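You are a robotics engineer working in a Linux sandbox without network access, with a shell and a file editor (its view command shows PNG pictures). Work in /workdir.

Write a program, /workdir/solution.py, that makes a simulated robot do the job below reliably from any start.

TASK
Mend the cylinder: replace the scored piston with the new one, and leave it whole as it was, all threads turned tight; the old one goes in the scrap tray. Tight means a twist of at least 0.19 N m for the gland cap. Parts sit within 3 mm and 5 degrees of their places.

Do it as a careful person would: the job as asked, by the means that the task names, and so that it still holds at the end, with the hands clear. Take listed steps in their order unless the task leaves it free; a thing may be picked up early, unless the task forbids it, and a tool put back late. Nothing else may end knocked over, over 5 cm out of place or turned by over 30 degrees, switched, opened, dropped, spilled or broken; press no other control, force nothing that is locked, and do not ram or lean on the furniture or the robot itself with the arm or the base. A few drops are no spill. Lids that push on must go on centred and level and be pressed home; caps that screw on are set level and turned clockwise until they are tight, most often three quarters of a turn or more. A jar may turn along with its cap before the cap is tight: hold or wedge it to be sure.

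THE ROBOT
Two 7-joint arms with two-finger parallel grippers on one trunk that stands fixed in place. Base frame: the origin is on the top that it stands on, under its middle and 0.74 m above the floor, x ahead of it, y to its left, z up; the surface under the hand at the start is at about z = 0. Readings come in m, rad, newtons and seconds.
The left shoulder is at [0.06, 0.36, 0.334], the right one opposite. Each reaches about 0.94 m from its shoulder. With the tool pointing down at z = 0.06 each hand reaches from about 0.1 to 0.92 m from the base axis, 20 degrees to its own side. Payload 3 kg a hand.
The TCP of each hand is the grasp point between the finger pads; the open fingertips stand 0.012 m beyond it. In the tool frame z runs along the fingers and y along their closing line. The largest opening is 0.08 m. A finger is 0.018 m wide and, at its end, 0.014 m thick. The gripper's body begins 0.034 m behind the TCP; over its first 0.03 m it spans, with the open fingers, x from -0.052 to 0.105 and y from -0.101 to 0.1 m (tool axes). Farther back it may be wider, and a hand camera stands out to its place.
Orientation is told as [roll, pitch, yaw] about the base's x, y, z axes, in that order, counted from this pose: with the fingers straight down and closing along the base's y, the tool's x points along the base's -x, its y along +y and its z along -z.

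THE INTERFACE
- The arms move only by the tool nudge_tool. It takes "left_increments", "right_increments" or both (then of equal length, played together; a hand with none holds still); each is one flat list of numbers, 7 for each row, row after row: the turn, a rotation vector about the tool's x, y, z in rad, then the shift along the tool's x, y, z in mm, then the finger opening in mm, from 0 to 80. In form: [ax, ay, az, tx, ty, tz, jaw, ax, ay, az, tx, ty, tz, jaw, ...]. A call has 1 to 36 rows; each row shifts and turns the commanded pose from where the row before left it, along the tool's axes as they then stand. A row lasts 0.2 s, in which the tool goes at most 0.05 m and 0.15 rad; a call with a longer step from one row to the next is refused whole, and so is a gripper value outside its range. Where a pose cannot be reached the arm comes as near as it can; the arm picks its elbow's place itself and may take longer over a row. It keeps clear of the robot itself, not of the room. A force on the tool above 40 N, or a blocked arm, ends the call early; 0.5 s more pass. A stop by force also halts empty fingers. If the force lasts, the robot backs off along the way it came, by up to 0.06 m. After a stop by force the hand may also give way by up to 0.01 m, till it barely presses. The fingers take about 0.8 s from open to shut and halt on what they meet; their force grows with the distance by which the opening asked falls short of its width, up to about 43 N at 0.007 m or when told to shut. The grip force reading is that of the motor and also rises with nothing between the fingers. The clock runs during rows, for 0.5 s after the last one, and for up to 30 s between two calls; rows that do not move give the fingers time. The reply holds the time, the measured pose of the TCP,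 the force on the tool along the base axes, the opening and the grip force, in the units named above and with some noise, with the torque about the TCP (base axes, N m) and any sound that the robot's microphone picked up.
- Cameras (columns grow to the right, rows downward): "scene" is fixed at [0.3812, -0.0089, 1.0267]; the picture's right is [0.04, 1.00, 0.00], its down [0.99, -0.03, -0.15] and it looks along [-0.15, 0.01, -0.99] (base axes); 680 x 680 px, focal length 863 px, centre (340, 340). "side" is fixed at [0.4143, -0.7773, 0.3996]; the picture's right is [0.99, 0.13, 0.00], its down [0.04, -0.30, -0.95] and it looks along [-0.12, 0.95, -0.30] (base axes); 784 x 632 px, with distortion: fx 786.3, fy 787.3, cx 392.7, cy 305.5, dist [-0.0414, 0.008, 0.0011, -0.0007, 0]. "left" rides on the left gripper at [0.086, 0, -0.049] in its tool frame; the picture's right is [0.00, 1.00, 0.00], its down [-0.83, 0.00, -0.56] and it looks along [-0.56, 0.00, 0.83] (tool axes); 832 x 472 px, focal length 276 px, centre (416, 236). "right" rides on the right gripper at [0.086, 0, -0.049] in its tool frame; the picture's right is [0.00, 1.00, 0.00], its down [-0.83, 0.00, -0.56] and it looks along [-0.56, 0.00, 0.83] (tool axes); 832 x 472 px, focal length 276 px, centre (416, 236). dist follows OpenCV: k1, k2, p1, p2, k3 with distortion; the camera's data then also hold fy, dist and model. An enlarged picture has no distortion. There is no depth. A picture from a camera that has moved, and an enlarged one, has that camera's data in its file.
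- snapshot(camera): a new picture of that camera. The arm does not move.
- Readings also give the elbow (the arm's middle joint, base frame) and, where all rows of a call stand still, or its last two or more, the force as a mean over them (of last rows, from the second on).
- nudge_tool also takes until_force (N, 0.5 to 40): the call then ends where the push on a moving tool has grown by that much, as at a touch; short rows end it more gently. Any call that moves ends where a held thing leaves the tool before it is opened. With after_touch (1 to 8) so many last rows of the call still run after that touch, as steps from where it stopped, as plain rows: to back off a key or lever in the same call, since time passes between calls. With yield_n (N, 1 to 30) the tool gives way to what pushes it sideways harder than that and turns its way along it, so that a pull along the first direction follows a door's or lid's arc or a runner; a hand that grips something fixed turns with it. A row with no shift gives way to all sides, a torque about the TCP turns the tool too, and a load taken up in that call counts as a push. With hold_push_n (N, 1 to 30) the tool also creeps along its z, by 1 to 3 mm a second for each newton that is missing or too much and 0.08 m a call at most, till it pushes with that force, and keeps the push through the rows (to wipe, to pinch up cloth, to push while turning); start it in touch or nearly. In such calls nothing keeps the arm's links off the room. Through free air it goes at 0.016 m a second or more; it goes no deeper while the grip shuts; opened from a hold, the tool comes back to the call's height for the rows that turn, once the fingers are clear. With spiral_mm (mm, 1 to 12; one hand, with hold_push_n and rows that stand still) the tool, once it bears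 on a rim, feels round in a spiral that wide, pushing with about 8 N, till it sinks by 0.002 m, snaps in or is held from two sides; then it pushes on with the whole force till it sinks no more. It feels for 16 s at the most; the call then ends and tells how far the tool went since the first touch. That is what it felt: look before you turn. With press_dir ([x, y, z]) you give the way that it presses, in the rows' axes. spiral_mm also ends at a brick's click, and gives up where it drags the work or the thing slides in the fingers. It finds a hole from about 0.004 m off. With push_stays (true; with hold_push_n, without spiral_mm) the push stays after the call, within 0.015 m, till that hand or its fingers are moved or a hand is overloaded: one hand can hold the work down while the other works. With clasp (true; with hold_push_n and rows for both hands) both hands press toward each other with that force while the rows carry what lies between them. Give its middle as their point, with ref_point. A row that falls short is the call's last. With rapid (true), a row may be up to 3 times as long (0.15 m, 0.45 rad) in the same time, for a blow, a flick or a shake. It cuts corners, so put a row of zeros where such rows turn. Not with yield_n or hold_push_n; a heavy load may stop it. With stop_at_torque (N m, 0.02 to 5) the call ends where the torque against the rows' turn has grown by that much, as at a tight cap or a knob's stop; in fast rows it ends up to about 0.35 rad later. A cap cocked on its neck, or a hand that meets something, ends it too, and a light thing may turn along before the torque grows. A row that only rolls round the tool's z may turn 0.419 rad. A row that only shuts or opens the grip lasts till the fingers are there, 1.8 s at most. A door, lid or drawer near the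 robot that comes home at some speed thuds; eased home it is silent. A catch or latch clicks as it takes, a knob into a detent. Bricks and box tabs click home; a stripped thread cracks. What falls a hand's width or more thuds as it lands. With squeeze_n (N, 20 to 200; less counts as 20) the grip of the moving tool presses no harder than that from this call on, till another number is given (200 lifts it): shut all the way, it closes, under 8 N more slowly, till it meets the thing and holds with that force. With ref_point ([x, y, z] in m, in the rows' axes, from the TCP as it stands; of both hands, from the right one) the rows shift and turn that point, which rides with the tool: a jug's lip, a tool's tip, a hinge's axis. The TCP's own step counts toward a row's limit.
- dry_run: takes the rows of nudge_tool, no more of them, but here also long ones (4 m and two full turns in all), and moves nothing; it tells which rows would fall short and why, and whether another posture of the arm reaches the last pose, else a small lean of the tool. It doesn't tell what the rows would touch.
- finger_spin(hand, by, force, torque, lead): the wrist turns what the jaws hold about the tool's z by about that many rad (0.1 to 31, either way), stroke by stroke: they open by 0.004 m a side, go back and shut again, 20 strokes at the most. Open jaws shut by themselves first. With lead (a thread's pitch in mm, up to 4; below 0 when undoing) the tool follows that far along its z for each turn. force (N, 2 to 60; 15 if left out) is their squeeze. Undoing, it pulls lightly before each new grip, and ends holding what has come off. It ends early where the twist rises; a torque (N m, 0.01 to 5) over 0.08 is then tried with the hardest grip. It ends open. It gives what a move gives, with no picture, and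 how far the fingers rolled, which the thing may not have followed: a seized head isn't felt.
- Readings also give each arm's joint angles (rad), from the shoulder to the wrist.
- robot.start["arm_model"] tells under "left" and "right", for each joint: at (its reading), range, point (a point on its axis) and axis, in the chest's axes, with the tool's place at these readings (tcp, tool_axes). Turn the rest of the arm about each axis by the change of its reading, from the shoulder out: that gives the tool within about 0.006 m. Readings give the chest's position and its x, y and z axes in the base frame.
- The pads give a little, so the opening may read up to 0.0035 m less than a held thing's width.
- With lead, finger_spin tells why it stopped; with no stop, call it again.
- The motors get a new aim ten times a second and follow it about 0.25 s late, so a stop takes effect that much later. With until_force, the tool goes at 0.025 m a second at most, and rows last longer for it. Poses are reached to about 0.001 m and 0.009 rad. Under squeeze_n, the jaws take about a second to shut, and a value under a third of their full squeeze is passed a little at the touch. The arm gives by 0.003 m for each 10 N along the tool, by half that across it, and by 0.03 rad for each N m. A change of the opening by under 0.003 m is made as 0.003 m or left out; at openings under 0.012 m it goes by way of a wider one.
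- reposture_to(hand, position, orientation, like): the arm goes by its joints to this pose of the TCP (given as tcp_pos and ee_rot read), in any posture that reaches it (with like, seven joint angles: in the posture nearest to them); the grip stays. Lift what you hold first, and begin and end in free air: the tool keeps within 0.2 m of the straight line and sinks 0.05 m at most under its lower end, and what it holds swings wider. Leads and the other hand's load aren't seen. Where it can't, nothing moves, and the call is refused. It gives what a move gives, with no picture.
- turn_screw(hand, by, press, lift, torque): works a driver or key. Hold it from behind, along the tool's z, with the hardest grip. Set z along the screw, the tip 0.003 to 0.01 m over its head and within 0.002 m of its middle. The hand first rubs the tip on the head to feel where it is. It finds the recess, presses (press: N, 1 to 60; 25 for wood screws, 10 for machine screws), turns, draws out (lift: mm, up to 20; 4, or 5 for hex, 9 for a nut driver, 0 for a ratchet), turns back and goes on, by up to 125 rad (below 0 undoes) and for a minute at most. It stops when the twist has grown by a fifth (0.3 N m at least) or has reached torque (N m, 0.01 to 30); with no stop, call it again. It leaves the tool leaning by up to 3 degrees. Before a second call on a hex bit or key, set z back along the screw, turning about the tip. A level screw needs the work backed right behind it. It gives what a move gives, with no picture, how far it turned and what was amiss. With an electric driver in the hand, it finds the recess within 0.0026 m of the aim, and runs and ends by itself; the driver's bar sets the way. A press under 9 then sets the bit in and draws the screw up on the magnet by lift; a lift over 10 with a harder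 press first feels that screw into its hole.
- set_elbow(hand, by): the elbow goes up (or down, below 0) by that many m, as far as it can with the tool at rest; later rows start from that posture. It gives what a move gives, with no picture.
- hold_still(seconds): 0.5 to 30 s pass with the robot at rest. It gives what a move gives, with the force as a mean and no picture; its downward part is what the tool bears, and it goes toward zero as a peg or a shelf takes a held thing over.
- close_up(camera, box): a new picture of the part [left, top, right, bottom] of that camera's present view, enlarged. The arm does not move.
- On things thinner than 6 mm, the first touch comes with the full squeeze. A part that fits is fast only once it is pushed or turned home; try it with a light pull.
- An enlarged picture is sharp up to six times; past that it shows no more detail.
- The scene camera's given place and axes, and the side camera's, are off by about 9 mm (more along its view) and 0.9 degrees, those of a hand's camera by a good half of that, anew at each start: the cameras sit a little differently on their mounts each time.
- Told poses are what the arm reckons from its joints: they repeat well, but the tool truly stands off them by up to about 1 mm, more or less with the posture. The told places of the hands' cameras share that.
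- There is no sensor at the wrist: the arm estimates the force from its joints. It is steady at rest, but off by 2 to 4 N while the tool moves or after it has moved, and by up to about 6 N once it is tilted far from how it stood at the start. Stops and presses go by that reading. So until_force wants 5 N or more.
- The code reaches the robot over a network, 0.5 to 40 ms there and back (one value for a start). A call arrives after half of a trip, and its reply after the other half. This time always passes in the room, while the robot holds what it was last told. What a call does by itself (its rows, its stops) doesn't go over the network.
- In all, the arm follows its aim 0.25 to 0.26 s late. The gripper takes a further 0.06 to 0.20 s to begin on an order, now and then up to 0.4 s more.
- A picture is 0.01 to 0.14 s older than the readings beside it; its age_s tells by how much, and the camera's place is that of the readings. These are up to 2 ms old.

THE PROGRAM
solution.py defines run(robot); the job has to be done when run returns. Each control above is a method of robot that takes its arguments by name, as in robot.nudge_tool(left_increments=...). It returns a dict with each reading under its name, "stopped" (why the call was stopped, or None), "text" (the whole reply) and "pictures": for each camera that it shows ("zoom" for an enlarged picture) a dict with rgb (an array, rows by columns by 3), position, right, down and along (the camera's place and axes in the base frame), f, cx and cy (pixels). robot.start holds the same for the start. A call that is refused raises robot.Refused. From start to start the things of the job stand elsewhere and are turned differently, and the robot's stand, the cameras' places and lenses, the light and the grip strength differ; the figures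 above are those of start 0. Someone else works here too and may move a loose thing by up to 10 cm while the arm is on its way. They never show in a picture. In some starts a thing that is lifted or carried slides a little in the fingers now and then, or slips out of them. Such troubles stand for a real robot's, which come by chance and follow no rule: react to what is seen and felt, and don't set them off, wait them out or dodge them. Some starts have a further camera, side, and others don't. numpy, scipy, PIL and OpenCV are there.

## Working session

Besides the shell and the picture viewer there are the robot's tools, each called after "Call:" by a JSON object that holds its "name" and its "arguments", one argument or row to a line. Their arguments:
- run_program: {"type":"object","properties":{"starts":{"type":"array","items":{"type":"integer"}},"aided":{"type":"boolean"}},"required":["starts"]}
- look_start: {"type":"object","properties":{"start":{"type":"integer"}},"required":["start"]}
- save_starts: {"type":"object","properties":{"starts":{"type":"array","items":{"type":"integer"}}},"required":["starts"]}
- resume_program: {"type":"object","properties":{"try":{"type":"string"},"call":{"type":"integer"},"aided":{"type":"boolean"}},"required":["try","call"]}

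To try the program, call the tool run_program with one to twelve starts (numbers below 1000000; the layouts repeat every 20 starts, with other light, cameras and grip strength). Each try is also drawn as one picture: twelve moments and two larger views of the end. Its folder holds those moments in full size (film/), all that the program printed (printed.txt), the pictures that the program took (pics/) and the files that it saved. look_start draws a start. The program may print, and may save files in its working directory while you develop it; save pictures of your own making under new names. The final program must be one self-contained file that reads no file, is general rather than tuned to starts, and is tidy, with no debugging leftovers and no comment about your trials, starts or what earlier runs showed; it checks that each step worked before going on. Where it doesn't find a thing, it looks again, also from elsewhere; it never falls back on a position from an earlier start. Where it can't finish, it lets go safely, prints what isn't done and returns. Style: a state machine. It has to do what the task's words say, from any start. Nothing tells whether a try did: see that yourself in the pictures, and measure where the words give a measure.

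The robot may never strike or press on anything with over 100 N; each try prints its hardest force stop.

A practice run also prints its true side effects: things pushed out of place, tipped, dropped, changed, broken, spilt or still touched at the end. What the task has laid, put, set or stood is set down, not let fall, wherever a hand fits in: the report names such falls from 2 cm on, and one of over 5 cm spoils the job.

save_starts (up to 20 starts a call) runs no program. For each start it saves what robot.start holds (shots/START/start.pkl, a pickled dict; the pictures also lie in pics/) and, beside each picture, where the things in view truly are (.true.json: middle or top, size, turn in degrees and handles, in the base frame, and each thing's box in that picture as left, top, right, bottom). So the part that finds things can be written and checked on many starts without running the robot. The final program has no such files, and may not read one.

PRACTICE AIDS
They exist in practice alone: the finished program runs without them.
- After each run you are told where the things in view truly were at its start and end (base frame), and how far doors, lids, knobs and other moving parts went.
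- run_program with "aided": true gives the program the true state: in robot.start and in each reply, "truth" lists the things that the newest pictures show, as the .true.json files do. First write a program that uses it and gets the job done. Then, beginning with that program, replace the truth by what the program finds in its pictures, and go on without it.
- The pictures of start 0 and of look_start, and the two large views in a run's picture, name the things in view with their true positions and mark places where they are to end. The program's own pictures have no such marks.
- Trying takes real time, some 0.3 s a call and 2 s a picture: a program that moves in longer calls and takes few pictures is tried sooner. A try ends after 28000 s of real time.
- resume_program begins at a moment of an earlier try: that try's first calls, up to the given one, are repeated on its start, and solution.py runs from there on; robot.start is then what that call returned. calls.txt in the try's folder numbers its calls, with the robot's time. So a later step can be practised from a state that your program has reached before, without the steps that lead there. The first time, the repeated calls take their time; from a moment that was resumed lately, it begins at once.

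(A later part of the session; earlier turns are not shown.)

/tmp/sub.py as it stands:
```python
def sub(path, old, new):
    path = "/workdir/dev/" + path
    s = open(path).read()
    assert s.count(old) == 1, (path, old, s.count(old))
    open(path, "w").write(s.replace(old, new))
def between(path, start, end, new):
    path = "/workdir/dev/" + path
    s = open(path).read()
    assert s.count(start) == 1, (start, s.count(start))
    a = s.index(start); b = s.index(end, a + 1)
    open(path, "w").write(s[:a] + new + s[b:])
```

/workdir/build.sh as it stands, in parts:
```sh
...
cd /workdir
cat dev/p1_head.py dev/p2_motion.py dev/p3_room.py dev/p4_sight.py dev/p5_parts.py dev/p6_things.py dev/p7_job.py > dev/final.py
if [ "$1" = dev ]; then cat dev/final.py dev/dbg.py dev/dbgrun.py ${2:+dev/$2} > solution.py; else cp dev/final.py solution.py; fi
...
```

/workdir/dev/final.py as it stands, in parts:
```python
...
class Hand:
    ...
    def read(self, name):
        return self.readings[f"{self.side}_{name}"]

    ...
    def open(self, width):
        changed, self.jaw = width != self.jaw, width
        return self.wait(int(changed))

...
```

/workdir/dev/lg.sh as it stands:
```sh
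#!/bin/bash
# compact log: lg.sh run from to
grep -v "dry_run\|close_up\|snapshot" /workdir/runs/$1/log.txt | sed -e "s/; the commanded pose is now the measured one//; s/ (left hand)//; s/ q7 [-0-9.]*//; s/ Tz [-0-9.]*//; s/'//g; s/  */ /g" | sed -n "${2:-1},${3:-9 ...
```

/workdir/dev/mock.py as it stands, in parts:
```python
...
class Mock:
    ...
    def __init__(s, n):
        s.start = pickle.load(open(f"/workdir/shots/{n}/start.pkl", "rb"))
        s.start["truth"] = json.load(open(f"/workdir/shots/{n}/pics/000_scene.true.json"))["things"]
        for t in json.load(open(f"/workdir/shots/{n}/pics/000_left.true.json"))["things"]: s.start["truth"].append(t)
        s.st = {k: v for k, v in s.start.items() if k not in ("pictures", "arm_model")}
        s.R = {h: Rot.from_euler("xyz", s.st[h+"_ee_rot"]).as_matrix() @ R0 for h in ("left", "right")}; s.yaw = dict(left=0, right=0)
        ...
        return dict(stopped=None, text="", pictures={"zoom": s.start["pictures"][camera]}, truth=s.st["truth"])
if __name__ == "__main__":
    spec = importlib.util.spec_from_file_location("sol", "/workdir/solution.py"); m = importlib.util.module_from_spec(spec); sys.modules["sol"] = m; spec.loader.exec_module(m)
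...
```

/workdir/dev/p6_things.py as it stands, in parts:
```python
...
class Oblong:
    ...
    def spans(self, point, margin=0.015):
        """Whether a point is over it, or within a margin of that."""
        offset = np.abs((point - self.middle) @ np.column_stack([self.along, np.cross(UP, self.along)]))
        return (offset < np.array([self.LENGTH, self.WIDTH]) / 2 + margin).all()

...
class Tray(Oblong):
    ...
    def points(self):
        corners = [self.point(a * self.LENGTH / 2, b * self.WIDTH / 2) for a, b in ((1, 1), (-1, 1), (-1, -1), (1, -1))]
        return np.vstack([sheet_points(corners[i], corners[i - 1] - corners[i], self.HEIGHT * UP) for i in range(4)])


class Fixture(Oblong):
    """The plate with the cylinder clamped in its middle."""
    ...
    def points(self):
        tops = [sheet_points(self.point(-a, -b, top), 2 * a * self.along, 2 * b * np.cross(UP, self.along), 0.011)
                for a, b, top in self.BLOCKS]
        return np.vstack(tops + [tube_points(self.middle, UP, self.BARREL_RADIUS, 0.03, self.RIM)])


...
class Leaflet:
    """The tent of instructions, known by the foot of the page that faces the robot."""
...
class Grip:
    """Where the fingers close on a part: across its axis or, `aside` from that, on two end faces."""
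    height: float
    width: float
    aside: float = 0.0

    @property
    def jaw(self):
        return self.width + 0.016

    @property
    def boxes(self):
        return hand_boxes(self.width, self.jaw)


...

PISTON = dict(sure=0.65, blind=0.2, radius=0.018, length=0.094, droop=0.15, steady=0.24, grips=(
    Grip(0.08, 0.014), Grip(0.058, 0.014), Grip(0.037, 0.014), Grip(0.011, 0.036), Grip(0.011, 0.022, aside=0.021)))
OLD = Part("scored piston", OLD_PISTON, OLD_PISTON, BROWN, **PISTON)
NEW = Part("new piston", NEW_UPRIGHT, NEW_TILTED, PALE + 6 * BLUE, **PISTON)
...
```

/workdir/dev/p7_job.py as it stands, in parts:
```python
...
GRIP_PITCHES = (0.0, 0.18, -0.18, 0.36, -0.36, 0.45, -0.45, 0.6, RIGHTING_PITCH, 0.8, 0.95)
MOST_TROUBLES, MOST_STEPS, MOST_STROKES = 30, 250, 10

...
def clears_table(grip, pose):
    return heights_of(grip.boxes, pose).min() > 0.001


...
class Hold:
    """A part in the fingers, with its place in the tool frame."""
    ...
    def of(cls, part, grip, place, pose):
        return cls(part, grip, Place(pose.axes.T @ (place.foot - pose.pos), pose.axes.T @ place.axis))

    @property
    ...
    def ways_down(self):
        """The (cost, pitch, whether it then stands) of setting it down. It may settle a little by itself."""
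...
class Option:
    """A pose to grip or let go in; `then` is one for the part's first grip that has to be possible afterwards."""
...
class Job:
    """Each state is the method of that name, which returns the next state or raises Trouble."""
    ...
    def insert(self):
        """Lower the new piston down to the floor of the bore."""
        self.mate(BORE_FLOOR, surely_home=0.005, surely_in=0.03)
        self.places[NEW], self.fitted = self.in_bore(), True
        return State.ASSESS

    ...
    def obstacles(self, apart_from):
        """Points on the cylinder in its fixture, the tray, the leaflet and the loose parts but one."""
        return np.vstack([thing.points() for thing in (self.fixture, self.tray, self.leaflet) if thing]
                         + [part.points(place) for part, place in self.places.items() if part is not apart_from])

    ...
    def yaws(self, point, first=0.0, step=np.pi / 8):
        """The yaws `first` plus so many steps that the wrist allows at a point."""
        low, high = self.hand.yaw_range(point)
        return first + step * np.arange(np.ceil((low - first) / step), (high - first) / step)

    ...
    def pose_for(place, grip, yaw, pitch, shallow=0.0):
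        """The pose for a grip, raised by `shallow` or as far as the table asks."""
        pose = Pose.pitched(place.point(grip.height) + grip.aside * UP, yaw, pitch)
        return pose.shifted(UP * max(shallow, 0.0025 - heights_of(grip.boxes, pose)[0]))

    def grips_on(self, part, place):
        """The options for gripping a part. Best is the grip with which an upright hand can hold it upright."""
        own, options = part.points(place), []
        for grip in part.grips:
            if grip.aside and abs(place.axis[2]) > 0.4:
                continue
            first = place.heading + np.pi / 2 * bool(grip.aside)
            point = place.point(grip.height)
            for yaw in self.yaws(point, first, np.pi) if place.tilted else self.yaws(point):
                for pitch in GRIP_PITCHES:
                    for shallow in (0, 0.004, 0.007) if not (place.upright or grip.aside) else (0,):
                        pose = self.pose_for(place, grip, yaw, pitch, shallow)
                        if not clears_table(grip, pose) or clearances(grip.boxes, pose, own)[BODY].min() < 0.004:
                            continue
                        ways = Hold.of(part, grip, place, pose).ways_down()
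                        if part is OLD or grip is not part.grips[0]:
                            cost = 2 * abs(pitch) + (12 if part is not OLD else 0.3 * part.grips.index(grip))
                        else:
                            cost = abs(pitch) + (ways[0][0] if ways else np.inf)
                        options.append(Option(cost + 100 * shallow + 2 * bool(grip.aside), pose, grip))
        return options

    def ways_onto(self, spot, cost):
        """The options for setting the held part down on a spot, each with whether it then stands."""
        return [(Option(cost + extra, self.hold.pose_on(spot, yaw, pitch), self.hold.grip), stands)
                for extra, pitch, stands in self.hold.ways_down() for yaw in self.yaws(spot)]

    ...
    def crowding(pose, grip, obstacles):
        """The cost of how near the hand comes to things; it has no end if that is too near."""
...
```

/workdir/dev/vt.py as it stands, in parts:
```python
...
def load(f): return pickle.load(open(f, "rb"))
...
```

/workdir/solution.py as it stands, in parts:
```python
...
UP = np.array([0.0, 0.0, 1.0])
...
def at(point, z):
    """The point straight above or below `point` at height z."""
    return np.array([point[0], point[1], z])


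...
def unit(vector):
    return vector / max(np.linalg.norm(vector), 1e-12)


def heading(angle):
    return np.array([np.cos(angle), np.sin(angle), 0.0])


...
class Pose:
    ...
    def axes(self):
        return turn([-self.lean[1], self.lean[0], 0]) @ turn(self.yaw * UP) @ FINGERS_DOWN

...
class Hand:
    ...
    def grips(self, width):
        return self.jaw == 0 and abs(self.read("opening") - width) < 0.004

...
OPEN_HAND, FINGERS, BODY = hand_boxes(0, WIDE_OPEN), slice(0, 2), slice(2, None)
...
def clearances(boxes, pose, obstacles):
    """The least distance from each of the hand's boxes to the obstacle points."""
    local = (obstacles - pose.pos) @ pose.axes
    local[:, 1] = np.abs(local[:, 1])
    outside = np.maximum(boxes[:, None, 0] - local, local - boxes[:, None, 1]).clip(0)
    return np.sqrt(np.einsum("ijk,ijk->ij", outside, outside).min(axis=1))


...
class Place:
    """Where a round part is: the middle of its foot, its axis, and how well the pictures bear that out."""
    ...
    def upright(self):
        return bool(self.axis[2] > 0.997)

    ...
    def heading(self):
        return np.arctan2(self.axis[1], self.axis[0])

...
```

```bash
cd /workdir; dev/lg.sh 018_start2 150 158 240; dev/lg.sh 018_start2 225 270 240
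```

```text
== take wanted new piston cpu 20.4
 choose cost 14.02 pos [ 0.2062 -0.2228 0.0193] yaw -4.24 pitch 0.80 grip (0.011, 0.036) then None 
145 l t 168.1 [0.2159, -0.2198, 0.1828] [0.225, 0.719, 2.351] F [-0.3, 0.0, 1.9] op 0.0799 0.0 
146 l t 169.9 [0.2061, -0.2225, 0.0959] [-0.003, 0.798, 2.042] F [-0.2, 1.8, 1.9] op 0.0799 0.1 
 XXX Trouble(the arm fell short)
== recover wanted new piston cpu 20.8
147 l t 170.7 [0.206, -0.2225, 0.096] [-0.003, 0.798, 2.042] F [-0.2, 1.7, 2.0] op 0.0799 0.1 
148 l t 171.8 [0.2058, -0.2227, 0.1498] [-0.003, 0.798, 2.042] F [0.1, 0.7, 1.4] op 0.0799 0.1 
== assess wanted new piston cpu 20.8
== take wanted new piston cpu 36.8
 choose cost 13.62 pos [ 0.1965 -0.2076 0.0196] yaw -4.25 pitch 0.60 grip (0.011, 0.036) then None 
237 l t 233.4 [0.2019, -0.2074, 0.1732] [0.089, 0.576, 2.175] F [1.4, 0.4, 0.3] op 0.0797 0.1 
238 l t 234.9 [0.1969, -0.2071, 0.073] [0.0, 0.597, 2.035] F [0.0, 1.0, 2.2] op 0.0797 0.1 
 fit_level new piston foot [ 0.1928 -0.1977 0.0213] axis [ 0.46 -0.88 -0.15] tilt 99 score 0.80 centre [ 0.2143 -0.2388 0.0141]
241 l t 236.1 [0.1978, -0.2072, 0.072] [0.004, 0.602, 2.051] F [0.3, 1.2, 1.5] op 0.0797 0.0 
242 l t 237.2 [0.1978, -0.2072, 0.0719] [0.002, 0.602, 2.051] F [0.3, 1.2, 1.4] op 0.0516 0.0 
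243 l {until_force: 7.0} t 241.4 [0.198, -0.2077, 0.02] [0.002, 0.602, 2.051] F [-0.6, 2.0, 1.8] op 0.0516 0.1 
244 l {squeeze_n: 200} t 243.0 [0.1981, -0.2076, 0.02] [0.002, 0.602, 2.051] F [-0.7, 1.7, 1.9] op 0.0351 20.9 
245 l t 245.2 [0.1985, -0.2064, 0.1546] [0.002, 0.6, 2.051] F [0.1, 0.8, -0.3] op 0.0351 21.1 
== put_down wanted new piston cpu 37.4
 choose cost 15.93 pos [0.4292 0.2273 0.038 ] yaw -2.75 pitch 0.36 grip (0.011, 0.036) then 0.39 
249 l t 253.2 [0.4291, 0.2269, 0.1736] [0.004, 0.365, -2.752] F [0.4, 0.3, -0.6] op 0.0351 20.6 
 !!! new piston world [ 0.214 -0.238 0.148] -> [0.457 0.238 0.155] rel [0.025 0.001 0.025] -> [0.021 0. 0.028] tilt 117 yaw -21.0
250 l t 254.6 [0.4298, 0.2264, 0.0838] [0.005, 0.369, -2.747] F [0.4, 1.4, -0.3] op 0.0351 21.1 
251 l {until_force: 6} t 258.7 [0.429, 0.2265, 0.0295] [0.005, 0.374, -2.747] F [1.7, 1.7, 1.1] op 0.0351 20.6 
 !!! new piston world [0.458 0.237 0.065] -> [0.46 0.239 0.018] rel [0.021 0.001 0.028] -> [0.027 0. 0.023] tilt 104 yaw -36.0
 XXX Trouble(the new piston did not come to rest at the expected height)
== recover wanted new piston cpu 38.6
252 l t 259.4 [0.4291, 0.2265, 0.0295] [0.005, 0.372, -2.745] F [0.6, 1.9, 1.3] op 0.0351 20.0 
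253 l t 261.6 [0.4297, 0.227, 0.1716] [0.004, 0.368, -2.747] F [-0.2, 0.4, -0.5] op 0.0351 20.2 
== assess wanted new piston cpu 38.6
254 l t 267.5 [0.3022, -0.0301, 0.3602] [0.002, 0.183, -0.005] F [1.6, -0.6, -1.8] op 0.0348 20.4 
 !!! new piston world [0.46 0.239 0.16 ] -> [ 0.273 -0.03 0.34 ] rel [0.026 0. 0.023] -> [ 0.025 -0. 0.025] tilt 118 yaw 141.0
== put_down wanted new piston cpu 38.7
 choose cost 16.07 pos [0.4365 0.1765 0.0376] yaw -2.36 pitch 0.36 grip (0.011, 0.036) then 0.79 
259 l t 274.2 [0.4363, 0.1769, 0.1719] [-0.002, 0.358, -2.349] F [0.9, 0.1, -1.5] op 0.0348 20.3 
 !!! new piston world [ 0.273 -0.03 0.34 ] -> [0.459 0.199 0.156] rel [ 0.025 -0. 0.025] -> [0.024 0.001 0.026] tilt 110 yaw -2.0
260 l t 275.3 [0.4362, 0.1758, 0.0824] [-0.009, 0.361, -2.36] F [0.7, 0.3, 0.2] op 0.0348 19.8 
261 l {until_force: 6} t 279.5 [0.4368, 0.177, 0.0292] [-0.002, 0.363, -2.356] F [0.4, 0.2, 0.6] op 0.0351 20.2 
 !!! new piston world [0.459 0.198 0.066] -> [0.46 0.2 0.017] rel [0.024 0.001 0.027] -> [0.026 0. 0.023] tilt 103 yaw -13.0
 XXX Trouble(the new piston did not come to rest at the expected height)
== recover wanted new piston cpu 39.9
262 l t 280.2 [0.4368, 0.1771, 0.0292] [-0.002, 0.363, -2.356] F [0.6, 0.3, 0.9] op 0.0348 20.7 
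263 l t 282.4 [0.4377, 0.177, 0.1727] [-0.002, 0.36, -2.356] F [0.3, 0.4, -1.1] op 0.0348 20.0 
== assess wanted new piston cpu 39.9
264 l t 287.7 [0.2997, -0.0299, 0.3606] [-0.003, 0.181, -0.005] F [2.2, 0.4, -2.3] op 0.0348 20.2 
 !!! new piston world [0.461 0.2 0.159] -> [ 0.272 -0.03 0.339] rel [0.026 0. 0.024] -> [ 0.023 -0. 0.026] tilt 119 yaw 143.0
== put_down wanted new piston cpu 39.9
 choose cost 16.11 pos [ 0.2048 -0.1048 0.0256] yaw -0.79 pitch 0.52 grip (0.011, 0.036) then -3.93 
270 l t 292.8 [0.2043, -0.1042, 0.1607] [-0.004, 0.522, -0.787] F [1.4, -0.3, -1.4] op 0.0348 20.5 
 !!! new piston world [ 0.272 -0.03 0.339] -> [ 0.18 -0.081 0.15 ] rel [ 0.023 -0. 0.026] -> [ 0.024 -0.001 0.026] tilt 100 yaw 71.0
271 l t 293.9 [0.2047, -0.1044, 0.071] [-0.003, 0.526, -0.785] F [2.3, 0.3, -1.3] op 0.0348 20.2 
272 l {until_force: 6} t 298.0 [0.2049, -0.1048, 0.0238] [-0.002, 0.531, -0.787] F [1.4, 0.5, 0.9] op 0.0348 20.4 stopped in row 18: TOUCH 
273 l t 300.9 [0.2051, -0.104, 0.1496] [-0.002, 0.531, -0.785] F [0.8, -0.2, 0.3] op 0.0518 0.1 
== assess wanted new piston cpu 41.2
```

```bash
cd /workdir; dev/lg.sh 018_start19 55 135 220
```

```text
 !!! scrap tray world [0.37 0.22 0.018] -> [0.37 0.228 0.018] rel [-0.035 0.219 0.197] -> [-0.021 0.142 0.196] tilt 0 yaw -90.0
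 XXX Trouble(the held thing left the tool (injected))
== recover wanted scored piston cpu 3.8
52 l t 82.0 [0.3501, 0.0868, 0.215] [-0.003, 0.004, 0.0] F [0.9, 0.1, -0.1] op 0.0 32.7 
== assess wanted scored piston cpu 3.8
53 l t 84.7 [0.2983, -0.0297, 0.3592] [0.002, 0.175, -0.004] F [2.4, 0.6, 0.8] op 0.0799 0.1 
 cap_on_cylinder foot [0.3407 0.008 0.0575] axis [0. 0. 1.] tilt 0 score 0.05 
 fit_level gland cap foot [0.1781 0.0012 0. ] axis [0. 0. 1.] tilt 0 score 0.91 centre [0.1781 0.0012 0.014 ]
 fit_level scored piston foot [0.4598 0.0498 0. ] axis [0. 0. 1.] tilt 0 score 0.25 centre [0.4598 0.0498 0.047 ]
 fit_level scored piston foot [0.3637 0.0017 0. ] axis [0. 0. 1.] tilt 0 score 0.30 centre [0.3637 0.0017 0.047 ]
 fit_level scored piston foot [ 0.1814 -0.0004 0. ] axis [0. 0. 1.] tilt 0 score 0.18 centre [ 0.1814 -0.0004 0.047 ]
 fit_fallen scored piston foot [0.4508 0.0391 0.0167] axis [ 0.49 0.86 -0.13] tilt 97 score 0.87 centre [0.4738 0.0796 0.0107]
 fit_fallen scored piston foot [0.3631 0.0206 0.0056] axis [ 0.2 -0.8 -0.57] tilt 125 score 0.39 centre [ 0.3724 -0.0169 -0.0213]
 fit_fallen scored piston foot [ 0.1866 -0.0043 0.1054] axis [ 0.06 -0.03 -1. ] tilt 176 score 0.59 centre [ 0.1896 -0.0058 0.0585]
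 fit_level new piston foot [ 0.313 -0.1493 0. ] axis [0. 0. 1.] tilt 0 score 0.74 centre [ 0.313 -0.1493 0.047 ]
63 l t 88.9 [0.3304, -0.1732, 0.3389] [0.007, 0.449, 0.0] F [0.3, 0.5, -0.7] op 0.0799 0.1 
 fit_level scored piston foot [0.4528 0.0606 0. ] axis [0. 0. 1.] tilt 0 score 0.40 centre [0.4528 0.0606 0.047 ]
 fit_level scored piston foot [0.3494 0.0399 0. ] axis [0. 0. 1.] tilt 0 score 0.22 centre [0.3494 0.0399 0.047 ]
 fit_level scored piston foot [0.3009 0.0166 0. ] axis [0. 0. 1.] tilt 0 score 0.18 centre [0.3009 0.0166 0.047 ]
 fit_fallen scored piston foot [0.4508 0.0411 0.0173] axis [ 0.49 0.86 -0.14] tilt 98 score 0.87 centre [0.474 0.0814 0.0105]
 fit_jointly scored piston foot [0.4495 0.0392 0.0207] axis [ 0.5 0.86 -0.12] tilt 97 score 0.85 centre [0.4728 0.0796 0.015 ]
 fit_fallen scored piston foot [0.3518 0.0301 0.0364] axis [-0.48 0.1 -0.87] tilt 150 score 0.59 centre [ 0.329 0.0349 -0.0045]
 fit_jointly scored piston foot [ 0.3435 -0.0047 0.1569] axis [0. 0. 1.] tilt 0 score 0.00 centre [ 0.3435 -0.0047 0.2039]
 fit_fallen scored piston foot [0.2899 0.007 0.0127] axis [0.98 0.11 0.19] tilt 79 score 0.47 centre [0.3357 0.0123 0.0214]
== take wanted scored piston cpu 9.8
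 XXX Trouble(the hand has no way to get there with the scored piston)
== recover wanted scored piston cpu 10.1
69 l t 93.2 [0.3303, -0.1731, 0.3389] [0.005, 0.447, 0.0] F [0.4, 0.6, -0.7] op 0.0799 0.1 
== assess wanted scored piston cpu 10.1
70 l t 94.7 [0.2993, -0.0298, 0.3595] [-0.007, 0.178, 0.001] F [0.3, 0.5, -0.5] op 0.0799 0.1 
 cap_on_cylinder foot [0.3351 0.0056 0.0744] axis [0. 0. 1.] tilt 0 score 0.05 
 fit_level gland cap foot [0.1779 0.001 0. ] axis [0. 0. 1.] tilt 0 score 0.90 centre [0.1779 0.001 0.014 ]
 fit_level scored piston foot [0.4599 0.0494 0. ] axis [0. 0. 1.] tilt 0 score 0.25 centre [0.4599 0.0494 0.047 ]
 fit_level scored piston foot [0.1729 0.0058 0. ] axis [0. 0. 1.] tilt 0 score 0.17 centre [0.1729 0.0058 0.047 ]
 fit_level scored piston foot [0.3119 0.2829 0. ] axis [0. 0. 1.] tilt 0 score 0.07 centre [0.3119 0.2829 0.047 ]
 fit_level scored piston foot [0.4906 0.1019 0. ] axis [0. 0. 1.] tilt 0 score 0.17 centre [0.4906 0.1019 0.047 ]
 fit_level scored piston foot [0.3636 0.0015 0. ] axis [0. 0. 1.] tilt 0 score 0.31 centre [0.3636 0.0015 0.047 ]
 fit_fallen scored piston foot [0.451 0.0388 0.017 ] axis [ 0.49 0.86 -0.13] tilt 97 score 0.87 centre [0.4741 0.0793 0.0109]
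 fit_fallen scored piston foot [ 0.182 -0.0055 0.0693] axis [-0.24 0.22 -0.94] tilt 161 score 0.58 centre [0.1706 0.0049 0.0249]
 fit_fallen scored piston foot [ 0.3177 0.3097 -0.0031] axis [ 0.14 -0.79 -0.59] tilt 126 score 0.25 centre [ 0.3242 0.2723 -0.0309]
 fit_fallen scored piston foot [0.4824 0.1022 0.0044] axis [0.48 0.69 0.55] tilt 57 score 0.40 centre [0.5049 0.1344 0.0301]
 fit_fallen scored piston foot [0.3632 0.0186 0.0132] axis [ 0.02 -0.75 -0.66] tilt 131 score 0.39 centre [ 0.364 -0.0168 -0.0177]
 fit_level new piston foot [ 0.3129 -0.1495 0. ] axis [0. 0. 1.] tilt 0 score 0.68 centre [ 0.3129 -0.1495 0.047 ]
82 l t 101.0 [0.3642, -0.2403, 0.3393] [0.001, 0.454, 0.001] F [0.8, 0.7, 0.3] op 0.0799 0.1 
 fit_level scored piston foot [0.4571 0.0518 0. ] axis [0. 0. 1.] tilt 0 score 0.51 centre [0.4571 0.0518 0.047 ]
 fit_level scored piston foot [0.3403 0.0539 0. ] axis [0. 0. 1.] tilt 0 score 0.19 centre [0.3403 0.0539 0.047 ]
 fit_level scored piston foot [0.3017 0.0175 0. ] axis [0. 0. 1.] tilt 0 score 0.19 centre [0.3017 0.0175 0.047 ]
 fit_level scored piston foot [ 0.361 -0.0178 0. ] axis [0. 0. 1.] tilt 0 score 0.37 centre [ 0.361 -0.0178 0.047 ]
 fit_fallen scored piston foot [0.4503 0.0401 0.0177] axis [ 0.49 0.86 -0.13] tilt 98 score 0.86 centre [0.4734 0.0806 0.0115]
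 fit_jointly scored piston foot [0.4496 0.0387 0.0211] axis [ 0.49 0.86 -0.14] tilt 98 score 0.85 centre [0.4727 0.0792 0.0145]
 fit_fallen scored piston foot [0.3384 0.0547 0.026 ] axis [ 0.08 -0.36 -0.93] tilt 158 score 0.40 centre [ 0.3424 0.0378 -0.0176]
 fit_fallen scored piston foot [0.2874 0.0108 0.0154] axis [0.98 0.18 0.09] tilt 85 score 0.51 centre [0.3335 0.0191 0.0196]
 fit_jointly scored piston foot [ 0.3304 -0.0219 0.1583] axis [0. 0. 1.] tilt 0 score 0.00 centre [ 0.3304 -0.0219 0.2053]
 fit_fallen scored piston foot [0.3897 0.0265 0.0217] axis [-0.98 -0.03 -0.19] tilt 101 score 0.46 centre [0.3436 0.025 0.0126]
== take wanted scored piston cpu 19.3
 XXX Trouble(the hand has no way to get there with the scored piston)
== recover wanted scored piston cpu 19.5
89 l t 106.8 [0.3642, -0.2399, 0.3402] [0.0, 0.452, 0.002] F [1.0, 0.4, 0.5] op 0.0799 0.0 
== assess wanted scored piston cpu 19.5
90 l t 108.8 [0.2988, -0.0295, 0.3595] [-0.004, 0.176, -0.002] F [1.5, -1.1, 0.5] op 0.0799 0.1 
 cap_on_cylinder foot [0.3368 0.0039 0.073 ] axis [0. 0. 1.] tilt 0 score 0.05 
 fit_level gland cap foot [0.1783 0.001 0. ] axis [0. 0. 1.] tilt 0 score 0.91 centre [0.1783 0.001 0.014 ]
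 fit_level scored piston foot [0.4602 0.0501 0. ] axis [0. 0. 1.] tilt 0 score 0.25 centre [0.4602 0.0501 0.047 ]
 fit_level scored piston foot [0.3644 0.0014 0. ] axis [0. 0. 1.] tilt 0 score 0.30 centre [0.3644 0.0014 0.047 ]
 fit_fallen scored piston foot [0.4523 0.0396 0.0159] axis [ 0.49 0.86 -0.14] tilt 98 score 0.87 centre [0.4753 0.0801 0.0093]
 fit_fallen scored piston foot [0.3579 0.0161 0.0157] axis [ 0.37 -0.66 -0.65] tilt 131 score 0.38 centre [ 0.3755 -0.0148 -0.015 ]
 fit_level new piston foot [ 0.3134 -0.1496 0. ] axis [0. 0. 1.] tilt 0 score 0.73 centre [ 0.3134 -0.1496 0.047 ]
99 l t 112.6 [0.3842, -0.1682, 0.3399] [0.002, 0.445, 0.0] F [0.2, -0.7, -0.2] op 0.0799 0.0 
 fit_level scored piston foot [0.4578 0.0538 0. ] axis [0. 0. 1.] tilt 0 score 0.43 centre [0.4578 0.0538 0.047 ]
 fit_level scored piston foot [0.3369 0.0386 0. ] axis [0. 0. 1.] tilt 0 score 0.21 centre [0.3369 0.0386 0.047 ]
 fit_fallen scored piston foot [0.4504 0.0401 0.018 ] axis [ 0.49 0.86 -0.14] tilt 98 score 0.86 centre [0.4735 0.0805 0.0113]
 fit_jointly scored piston foot [0.4501 0.0389 0.0211] axis [ 0.49 0.86 -0.14] tilt 98 score 0.86 centre [0.473 0.0794 0.0146]
 fit_fallen scored piston foot [ 0.3288 0.0557 -0.0145] axis [ 0.65 0.14 -0.75] tilt 139 score 0.59 centre [ 0.3592 0.0621 -0.0498]
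 fit_jointly scored piston foot [ 0.3469 -0.0071 0.1655] axis [0. 0. 1.] tilt 0 score 0.00 centre [ 0.3469 -0.0071 0.2125]
== take wanted scored piston cpu 24.3
 choose cost 4.91 pos [0.4554 0.0484 0.0406] yaw -0.52 pitch -0.18 grip (0.011, 0.022) then None 
105 l t 118.5 [0.4552, 0.0485, 0.0918] [-0.004, -0.183, -0.515] F [0.9, 0.8, 0.0] op 0.0799 0.2 
 fit_level scored piston foot [0.449 0.0384 0.0211] axis [ 0.49 0.86 -0.14] tilt 98 score 0.79 centre [0.472 0.0789 0.0146]
108 l t 119.5 [0.4548, 0.0474, 0.0919] [-0.004, -0.183, -0.515] F [1.1, 1.3, -0.2] op 0.0799 0.1 
== take wanted scored piston cpu 24.7
 XXX Trouble(the hand has no way to get there with the scored piston)
```

```bash
cd /workdir; ls runs/018_start19 | head -80 | tr '\n' ' '; cat dev/show.py; cat /tmp/b.py
```

```text
calls.txt film film.png log.txt pics printed.txt solution.py v003_assess.pkl v004_assess.pkl v005_assess.pkl v006_assess.pkl v009_measure.pkl v010_measure.pkl v012_measure.pkl v013_measure.pkl v015_unscrew.pkl v016_unscrew.pkl v034_put_down.pkl v039_assess.pkl v040_assess.pkl v041_assess.pkl v042_assess.pkl v043_assess.pkl v054_assess.pkl v055_assess.pkl v056_assess.pkl v057_assess.pkl v058_assess.pkl v059_assess.pkl v060_assess.pkl v061_assess.pkl v064_assess.pkl v065_assess.pkl v066_assess.pkl v067_assess.pkl v068_assess.pkl v071_assess.pkl v072_assess.pkl v073_assess.pkl v074_assess.pkl v075_assess.pkl v076_assess.pkl v077_assess.pkl v078_assess.pkl v079_assess.pkl v080_assess.pkl v083_assess.pkl v084_assess.pkl v085_assess.pkl v086_assess.pkl v087_assess.pkl v088_assess.pkl v091_assess.pkl v092_assess.pkl v093_assess.pkl v094_assess.pkl v095_assess.pkl v096_assess.pkl v097_assess.pkl v100_assess.pkl v101_assess.pkl v102_assess.pkl v103_assess.pkl v106_take.pkl v107_take.pkl v112_assess.pkl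 v113_assess.pkl v114_assess.pkl v115_assess.pkl v116_assess.pkl v117_assess.pkl v118_assess.pkl v119_assess.pkl v120_assess.pkl v121_assess.pkl v124_assess.pkl v125_assess.pkl v126_assess.pkl v127_assess.pkl v128_assess.pkl """show.py run first_call last_call [cols]: the pictures of a stretch of a run, cropped to the middle if zoomed"""
import sys; sys.path.insert(0,'/workdir/dev')
from vt import *
ims=[]
for spec in sys.argv[1:]:
    run,a,b=spec.split(':'); d='/workdir/runs/'+run
    fs=sorted(glob.glob(d+'/v*.pkl'))
    mat=np.median(log_colours(load(fs[0])["cam"]["rgb"][:236]),axis=(0,1))
    for f in fs:
        n=int(os.path.basename(f)[1:4])
        if int(a)<=n<=int(b):
            v=load(f); view=View(v['cam'],mat,np.zeros(6)); im=v['cam']['rgb'][:,:,::-1].copy(); cl=classes(view)
            im=np.hstack([im[:,130:702],cl[:,130:702]]); cv2.putText(im,f'{run} {n}',(5,30),0,1,(255,0,255),2); ims.append(im)
sheet(ims,3,640)
# offline check of the planner with a stand-in robot
import sys, pickle, time; sys.path.insert(0,'/workdir')
import os; os.chdir('/tmp')
from solution import *
import solution
class R:
    class Refused(Exception): pass
    start=pickle.load(open('/workdir/shots/3/start.pkl','rb'))
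    def dry_run(s,**k): return dict(text='every row is in reach')
    def log(s,*a): print(*a)
r=R(); solution._LOG.append(r); j=Job(r)
j.fixture=Fixture(np.array([.335,-.05,0]),np.array([0,1.,0])); j.tray=Tray(np.array([.37,.17,0]),np.array([0,1.,0])); j.leaflet=Leaflet(np.array([.47,-.05,0]),heading(0.26),0.21)
j.places={CAP:Place(np.array([.196,.065,0]))}
class Stop(Exception): pass
def travel(g): raise Stop
j.travel=travel
def trial(part,place):
    t=time.time(); j.hold=None; print('--',part.name,place.foot,place.axis.round(2))
    o=j.choose(j.grips_on(part,place),part); j.hold=Hold.of(part,o.grip,place,o.pose); print('  ways',j.hold.ways_down(),round(time.time()-t,1))
    for f in ((j.scrap,) if part is OLD else (j.put_down,j.insert if part is NEW else j.seat)[:1+place.upright]):
        try: f()
        except Stop: print('  ',round(time.time()-t,1))
trial(NEW,Place(np.array([.3225,-.158,.0199]),unit(np.array([.974,.17,-.149]))))
trial(NEW,Place(np.array([.272,-.144,.017]),unit(np.array([.62,.74,.27]))))
trial(NEW,Place(np.array([.3,-.3,.0199]),unit(np.array([.974,.17,-.149]))))
trial(NEW,Place(np.array([.276,-.196,0])))
trial(OLD,Place(np.array([.335,-.05,0.026])))
trial(OLD,Place(np.array([.3,.07,.0199]),unit(np.array([.974,.17,-.149]))))
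j.places={NEW:Place(np.array([.335,-.05,0.026]))}
trial(CAP,Place(np.array([.3,-.2,0])))
trial(CAP,Place(np.array([.3,-.2,0.026]),-UP))
trial(CAP,Place(np.array([.3,-.2,0.027]),heading(1.)))
```

```bash
cd /workdir; python3 - <<'E'
import pickle, cv2, numpy as np
ims=[]
for n in ("054_assess","064_assess","106_take","107_take"):
    v=pickle.load(open(f"runs/018_start19/v{n}.pkl","rb")); ims.append(v["cam"]["rgb"][:,:,::-1])
    if n.startswith("054"):
        for t in v["truth"]: print({k:t[k] for k in t if k!='box'})
ims=[cv2.resize(i,(832,472)) for i in ims]
cv2.imwrite("pics/m.png",np.vstack([np.hstack(ims[:2]),np.hstack(ims[2:])]))
E
```

```text
{'name': 'new piston', 'centre': [0.313, -0.15, 0.047], 'size': [0.036, 0.036, 0.094], 'yaw': -23.0, 'tilt': 0, 'foot_top_z': [0.0, 0.094]}
{'name': 'gland cap', 'centre': [0.179, -0.001, 0.013], 'size': [0.054, 0.054, 0.026], 'yaw': -22.0, 'tilt': 0, 'foot_top_z': [0.0, 0.026]}
{'name': 'scored piston', 'centre': [0.472, 0.077, 0.014], 'size': [0.036, 0.036, 0.094], 'yaw': -29.0, 'tilt': 98, 'foot_top_z': [-0.013, 0.04]}
{'name': 'scrap tray', 'top': [0.37, 0.228, 0.004], 'size': [0.152, 0.112], 'yaw': -90.0}
{'name': 'leaflet', 'centre': [0.605, 0.057, 0.133], 'size': [0.42, 0.193, 0.265], 'yaw': -82.0, 'tilt': 0, 'foot_top_z': [0.0, 0.265]}
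{'name': 'scrap tray', 'centre': [0.37, 0.228, 0.018], 'size': [0.16, 0.12, 0.035], 'yaw': -90.0, 'tilt': 0, 'foot_top_z': [0.0, 0.035]}
```

View /workdir/pics/m.png

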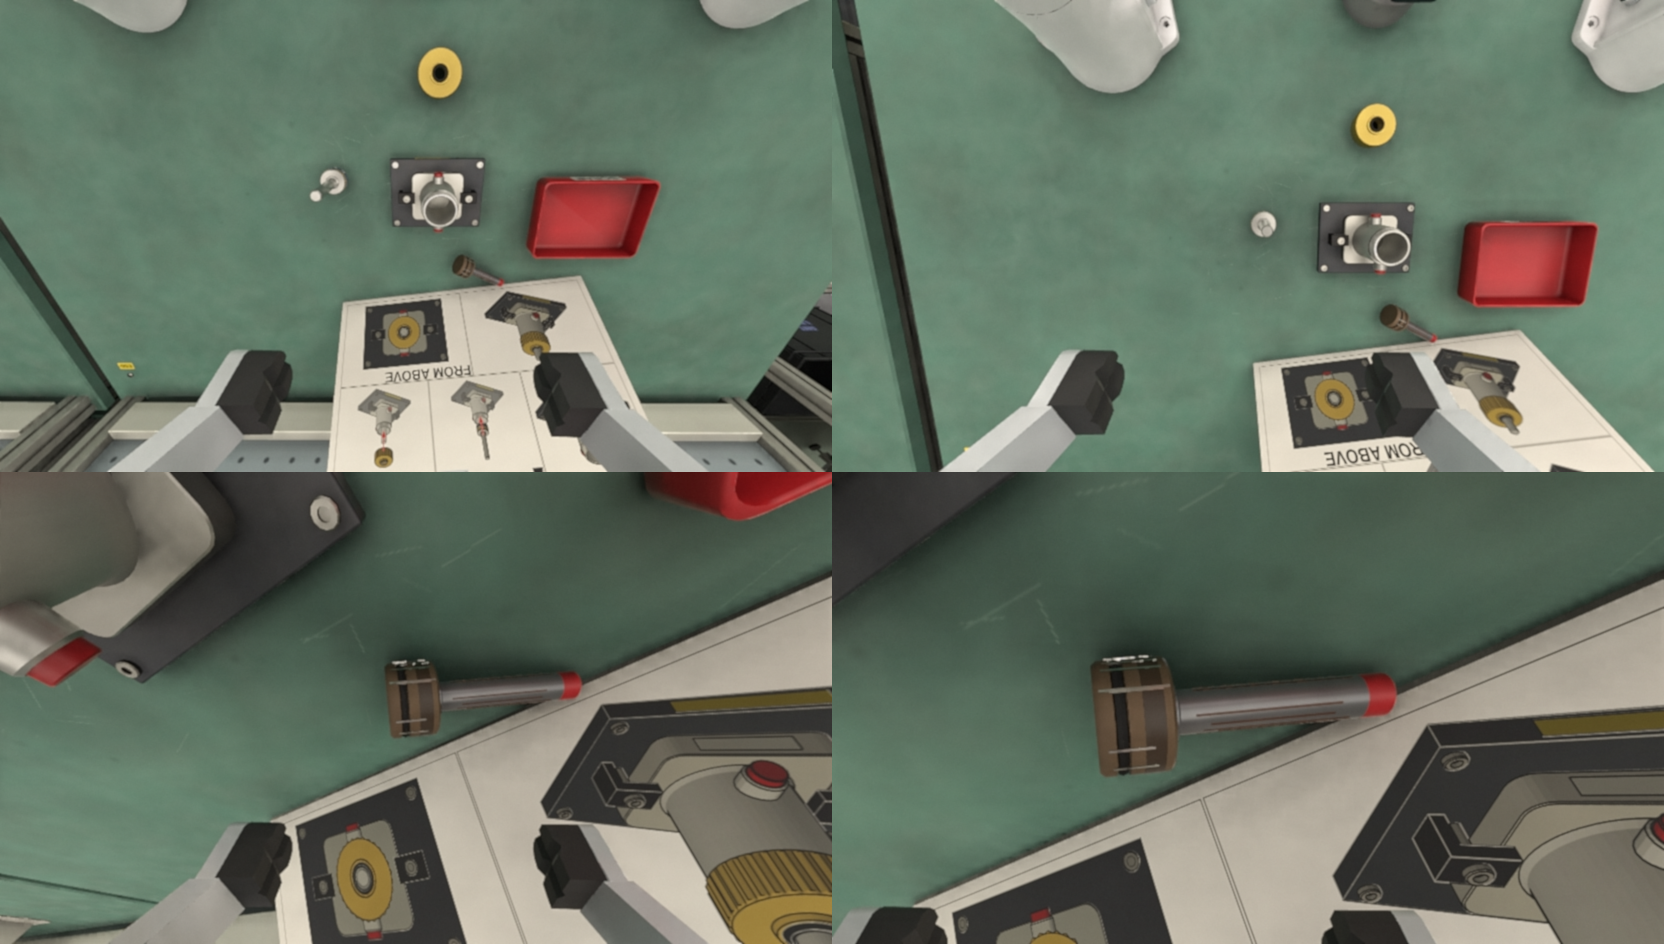

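```bash
cd /workdir; ls shots | tr '\n' ' '; ls shots/3 shots/3/pics; python3 -c "
import json;d=json.load(open('shots/3/pics/000_scene.true.json'));print(d if not isinstance(d,dict) else list(d.keys()));"
```

```text
0 1 10 11 12 13 14 15 16 17 18 19 2 3 4 5 6 7 8 9 shots/3:
pics
start.pkl

shots/3/pics:
000_left.json
000_left.png
000_left.true.json
000_right.json
000_right.png
000_right.true.json
000_scene.json
000_scene.png
000_scene.true.json
000_side.json
000_side.png
000_side.true.json
['time_s', 'things']
```

```bash
cd /workdir; python3 -c "
import json
for s in (19,3):
  d=json.load(open(f'shots/{s}/pics/000_scene.true.json'))
  for t in d['things']: print({k:t[k] for k in t if k!='box'})"
```

```text
{'name': 'new piston', 'centre': [0.313, -0.15, 0.047], 'size': [0.036, 0.036, 0.094], 'yaw': -23.0, 'tilt': 0, 'foot_top_z': [0.0, 0.094]}
{'name': 'gland cap', 'centre': [0.335, 0.0, 0.087], 'size': [0.054, 0.054, 0.026], 'yaw': -90.0, 'tilt': 0, 'foot_top_z': [0.074, 0.1]}
{'name': 'scored piston', 'centre': [0.335, 0.0, 0.073], 'size': [0.036, 0.036, 0.094], 'yaw': -90.0, 'tilt': 0, 'foot_top_z': [0.026, 0.12]}
{'name': 'scrap tray', 'top': [0.37, 0.22, 0.004], 'size': [0.152, 0.112], 'yaw': -90.0}
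{'name': 'scrap tray', 'centre': [0.37, 0.22, 0.018], 'size': [0.16, 0.12, 0.035], 'yaw': -90.0, 'tilt': 0, 'foot_top_z': [0.0, 0.035]}
{'name': 'leaflet', 'centre': [0.605, 0.057, 0.133], 'size': [0.42, 0.193, 0.265], 'yaw': -82.0, 'tilt': 0, 'foot_top_z': [0.0, 0.265]}
{'name': 'new piston', 'centre': [0.276, -0.196, 0.047], 'size': [0.036, 0.036, 0.094], 'yaw': 123.0, 'tilt': 0, 'foot_top_z': [0.0, 0.094]}
{'name': 'gland cap', 'centre': [0.335, -0.05, 0.087], 'size': [0.054, 0.054, 0.026], 'yaw': -90.0, 'tilt': 0, 'foot_top_z': [0.074, 0.1]}
{'name': 'scored piston', 'centre': [0.335, -0.05, 0.073], 'size': [0.036, 0.036, 0.094], 'yaw': -90.0, 'tilt': 0, 'foot_top_z': [0.026, 0.12]}
{'name': 'scrap tray', 'top': [0.37, 0.17, 0.004], 'size': [0.152, 0.112], 'yaw': -90.0}
{'name': 'leaflet', 'centre': [0.594, -0.018, 0.133], 'size': [0.42, 0.193, 0.265], 'yaw': -75.0, 'tilt': 0, 'foot_top_z': [0.0, 0.265]}
{'name': 'scrap tray', 'centre': [0.37, 0.17, 0.018], 'size': [0.16, 0.12, 0.035], 'yaw': -90.0, 'tilt': 0, 'foot_top_z': [0.0, 0.035]}
```

```bash
cd /workdir; mkdir -p dev/v4; cp dev/p?_*.py dev/v4/; cat /tmp/sub.py; cat > /tmp/e1.py <<'E'
import sys; sys.path.insert(0,'/tmp')
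from sub import *
sub("p6_things.py", '''    """Where the fingers close on a part: across its axis or, `aside` from that, on two end faces."""
    height: float
    width: float
    aside: float = 0.0
''', '''    """Where the fingers close on a part: across its axis or, `aside` from that, on two end faces.

    They line up a fallen part by themselves if they come at it up to `skew` out of square.
    """
    height: float
    width: float
    skew: float = 0.0
    aside: float = 0.0
''')
sub("p6_things.py", '''PISTON = dict(sure=0.65, blind=0.2, radius=0.018, length=0.094, droop=0.15, steady=0.24, grips=(
    Grip(0.08, 0.014), Grip(0.058, 0.014), Grip(0.037, 0.014), Grip(0.011, 0.036), Grip(0.011, 0.022, aside=0.021)))''',
'''PISTON = dict(sure=0.65, blind=0.2, radius=0.018, length=0.094, droop=0.15, steady=0.24, grips=(
    Grip(0.08, 0.014, 0.5), Grip(0.058, 0.014, 0.5), Grip(0.037, 0.014, 0.5), Grip(0.011, 0.036, 0.2),
    Grip(0.011, 0.022, 0.3, aside=0.021)))''')
sub("p7_job.py", '''        return cls(part, grip, Place(pose.axes.T @ (place.foot - pose.pos), pose.axes.T @ place.axis))
''', '''        axis = unit(pose.axes.T @ place.axis * ([0, 1, 0] if grip.aside else [1, 0, 1]))
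        return cls(part, grip, Place(pose.axes.T @ (place.point(grip.height) - pose.pos) - grip.height * axis, axis))
''')
between("p7_job.py", "    def grips_on(self", "    def ways_onto(self", '''    def grip_yaws(self, place, grip):
        """The yaws for a grip, each with how far it is out of square to a fallen part."""
        point, square = place.point(grip.height), place.heading + np.pi / 2 * bool(grip.aside)
        if not place.tilted:
            return [(yaw, 0.0) for yaw in self.yaws(point)]
        skews = {grip.skew * part for part in SKEWS}
        return [(yaw, abs(skew)) for skew in skews for yaw in self.yaws(point, square + skew, np.pi)]

    def grips_on(self, part, place):
        """The options for gripping a part. Best is the grip with which an upright hand can hold it upright."""
        own, options = part.points(place), []
        for grip in part.grips:
            if grip.aside and abs(place.axis[2]) > 0.4:
                continue
            shallows = (0,) if place.upright or grip.aside else (0, 0.004, 0.007)
            for (yaw, skew), pitch, shallow in product(self.grip_yaws(place, grip), GRIP_PITCHES, shallows):
                pose = self.pose_for(place, grip, yaw, pitch, shallow)
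                if not clears_table(grip, pose) or clearances(grip.boxes, pose, own)[BODY].min() < 0.004:
                    continue
                if part is OLD or grip is not part.grips[0]:
                    cost = 2 * abs(pitch) + (12 if part is not OLD else 0.3 * part.grips.index(grip))
                else:
                    ways = Hold.of(part, grip, place, pose).ways_down()
                    cost = abs(pitch) + (ways[0][0] if ways else np.inf)
                options.append(Option(cost + 100 * shallow + 8 * skew + 2 * bool(grip.aside), pose, grip))
        return options

''')
sub("p7_job.py", "MOST_TROUBLES, MOST_STEPS", "SKEWS = (0, 0.5, -0.5, 1, -1)\nMOST_TROUBLES, MOST_STEPS")
E
python3 /tmp/e1.py; ./build.sh; cat > /tmp/mc.py <<'E'
import sys, pickle, json, time; sys.path.insert(0,'/workdir')
import solution; from solution import *
class R:
    class Refused(Exception): pass
    def __init__(s,n): s.start=pickle.load(open(f'/workdir/shots/{n}/start.pkl','rb'))
def scene(n):
    j=Job(R(n)); th=json.load(open(f'/workdir/shots/{n}/pics/000_scene.true.json'))['things']
    g=lambda name:[t for t in th if t['name']==name and 'centre' in t][0]
    c,t,l=g('gland cap'),g('scrap tray'),g('leaflet')
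    j.fixture=Fixture(at(c['centre'],0),heading(np.radians(c['yaw']))); j.tray=Tray(at(t['centre'],0),heading(np.radians(t['yaw'])))
    b=heading(np.radians(l['yaw']+90)); b=b*np.sign(b[0]); j.leaflet=Leaflet(at(l['centre'],0)-0.0965*b,b,0.21)
    j.places={NEW:Place(at(g('new piston')['centre'],0))}
    return j
def samples(j,rng,k):
    ob=KDTree(j.obstacles(OLD)); out=[]
    while len(out)<k:
        m=j.fixture.middle+heading(rng.uniform(0,7))*rng.uniform(0.06,0.17); a=heading(rng.uniform(0,7))*np.cos(.15)-UP*np.sin(.15)
        p=Place(at(m,0.0135)-0.047*a,a); pts=OLD.points(p)
        if ob.query(pts)[0].min()<0.005 or any(j.fixture.spans(q,0) or j.tray.spans(q,0) for q in pts[::3]) or ((pts-j.leaflet.foot)@j.leaflet.behind).max()>0: continue
        out.append(p)
    return out
if __name__=="__main__":
  tot=0; bad={}
  for n in range(20):
    j=scene(n); rng=np.random.default_rng(n); ob=j.obstacles(OLD)
    for p in samples(j,rng,25):
        tot+=1
        for name,sk in (("sq",(0,)),("skew",(0,.5,-.5,1,-1))):
            solution.SKEWS=sk
            if any(j.crowding(o.pose,o.grip,ob)<np.inf for o in j.grips_on(OLD,p)): break
            bad.setdefault(name,[]).append((n,(p.point(.047)-j.fixture.middle)[:2].round(3).tolist(),round(np.degrees(p.heading))))
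  print(tot,{k:len(v) for k,v in bad.items()}); print(bad.get("skew"))
E
time python3 /tmp/mc.py
```

```text
def sub(path, old, new):
    path = "/workdir/dev/" + path
    s = open(path).read()
    assert s.count(old) == 1, (path, old, s.count(old))
    open(path, "w").write(s.replace(old, new))
def between(path, start, end, new):
    path = "/workdir/dev/" + path
    s = open(path).read()
    assert s.count(start) == 1, (start, s.count(start))
    a = s.index(start); b = s.index(end, a + 1)
    open(path, "w").write(s[:a] + new + s[b:])
builtTraceback (most recent call last):
  File "/tmp/mc.py", line 25, in <module>
    j=scene(n); rng=np.random.default_rng(n); ob=j.obstacles(OLD)
  File "/tmp/mc.py", line 9, in scene
    c,t,l=g('gland cap'),g('scrap tray'),g('leaflet')
                         ~^^^^^^^^^^^^^^
  File "/tmp/mc.py", line 8, in <lambda>
    g=lambda name:[t for t in th if t['name']==name and 'centre' in t][0]
                  ~~~~~~~~~~~~~~~~~~~~~~~~~~~~~~~~~~~~~~~~~~~~~~~~~~~~^^^
IndexError: list index out of range

real	0m2.529s
user	0m2.525s
sys	0m0.156s
```

```bash
cd /workdir; python3 - <<'E'
import re
s=open('/tmp/mc.py').read()
s=s.replace("th=json.load(open(f'/workdir/shots/{n}/pics/000_scene.true.json'))['things']","th=[t for f in __import__('glob').glob(f'/workdir/shots/{n}/pics/*.true.json') for t in json.load(open(f))['things']]")
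open('/tmp/mc.py','w').write(s)
E
time python3 /tmp/mc.py
```

```text
Traceback (most recent call last):
  File "/tmp/mc.py", line 25, in <module>
    j=scene(n); rng=np.random.default_rng(n); ob=j.obstacles(OLD)
  File "/tmp/mc.py", line 9, in scene
    c,t,l=g('gland cap'),g('scrap tray'),g('leaflet')
                         ~^^^^^^^^^^^^^^
  File "/tmp/mc.py", line 8, in <lambda>
    g=lambda name:[t for t in th if t['name']==name and 'centre' in t][0]
                  ~~~~~~~~~~~~~~~~~~~~~~~~~~~~~~~~~~~~~~~~~~~~~~~~~~~~^^^
IndexError: list index out of range

real	0m2.429s
user	0m2.308s
sys	0m0.272s
```

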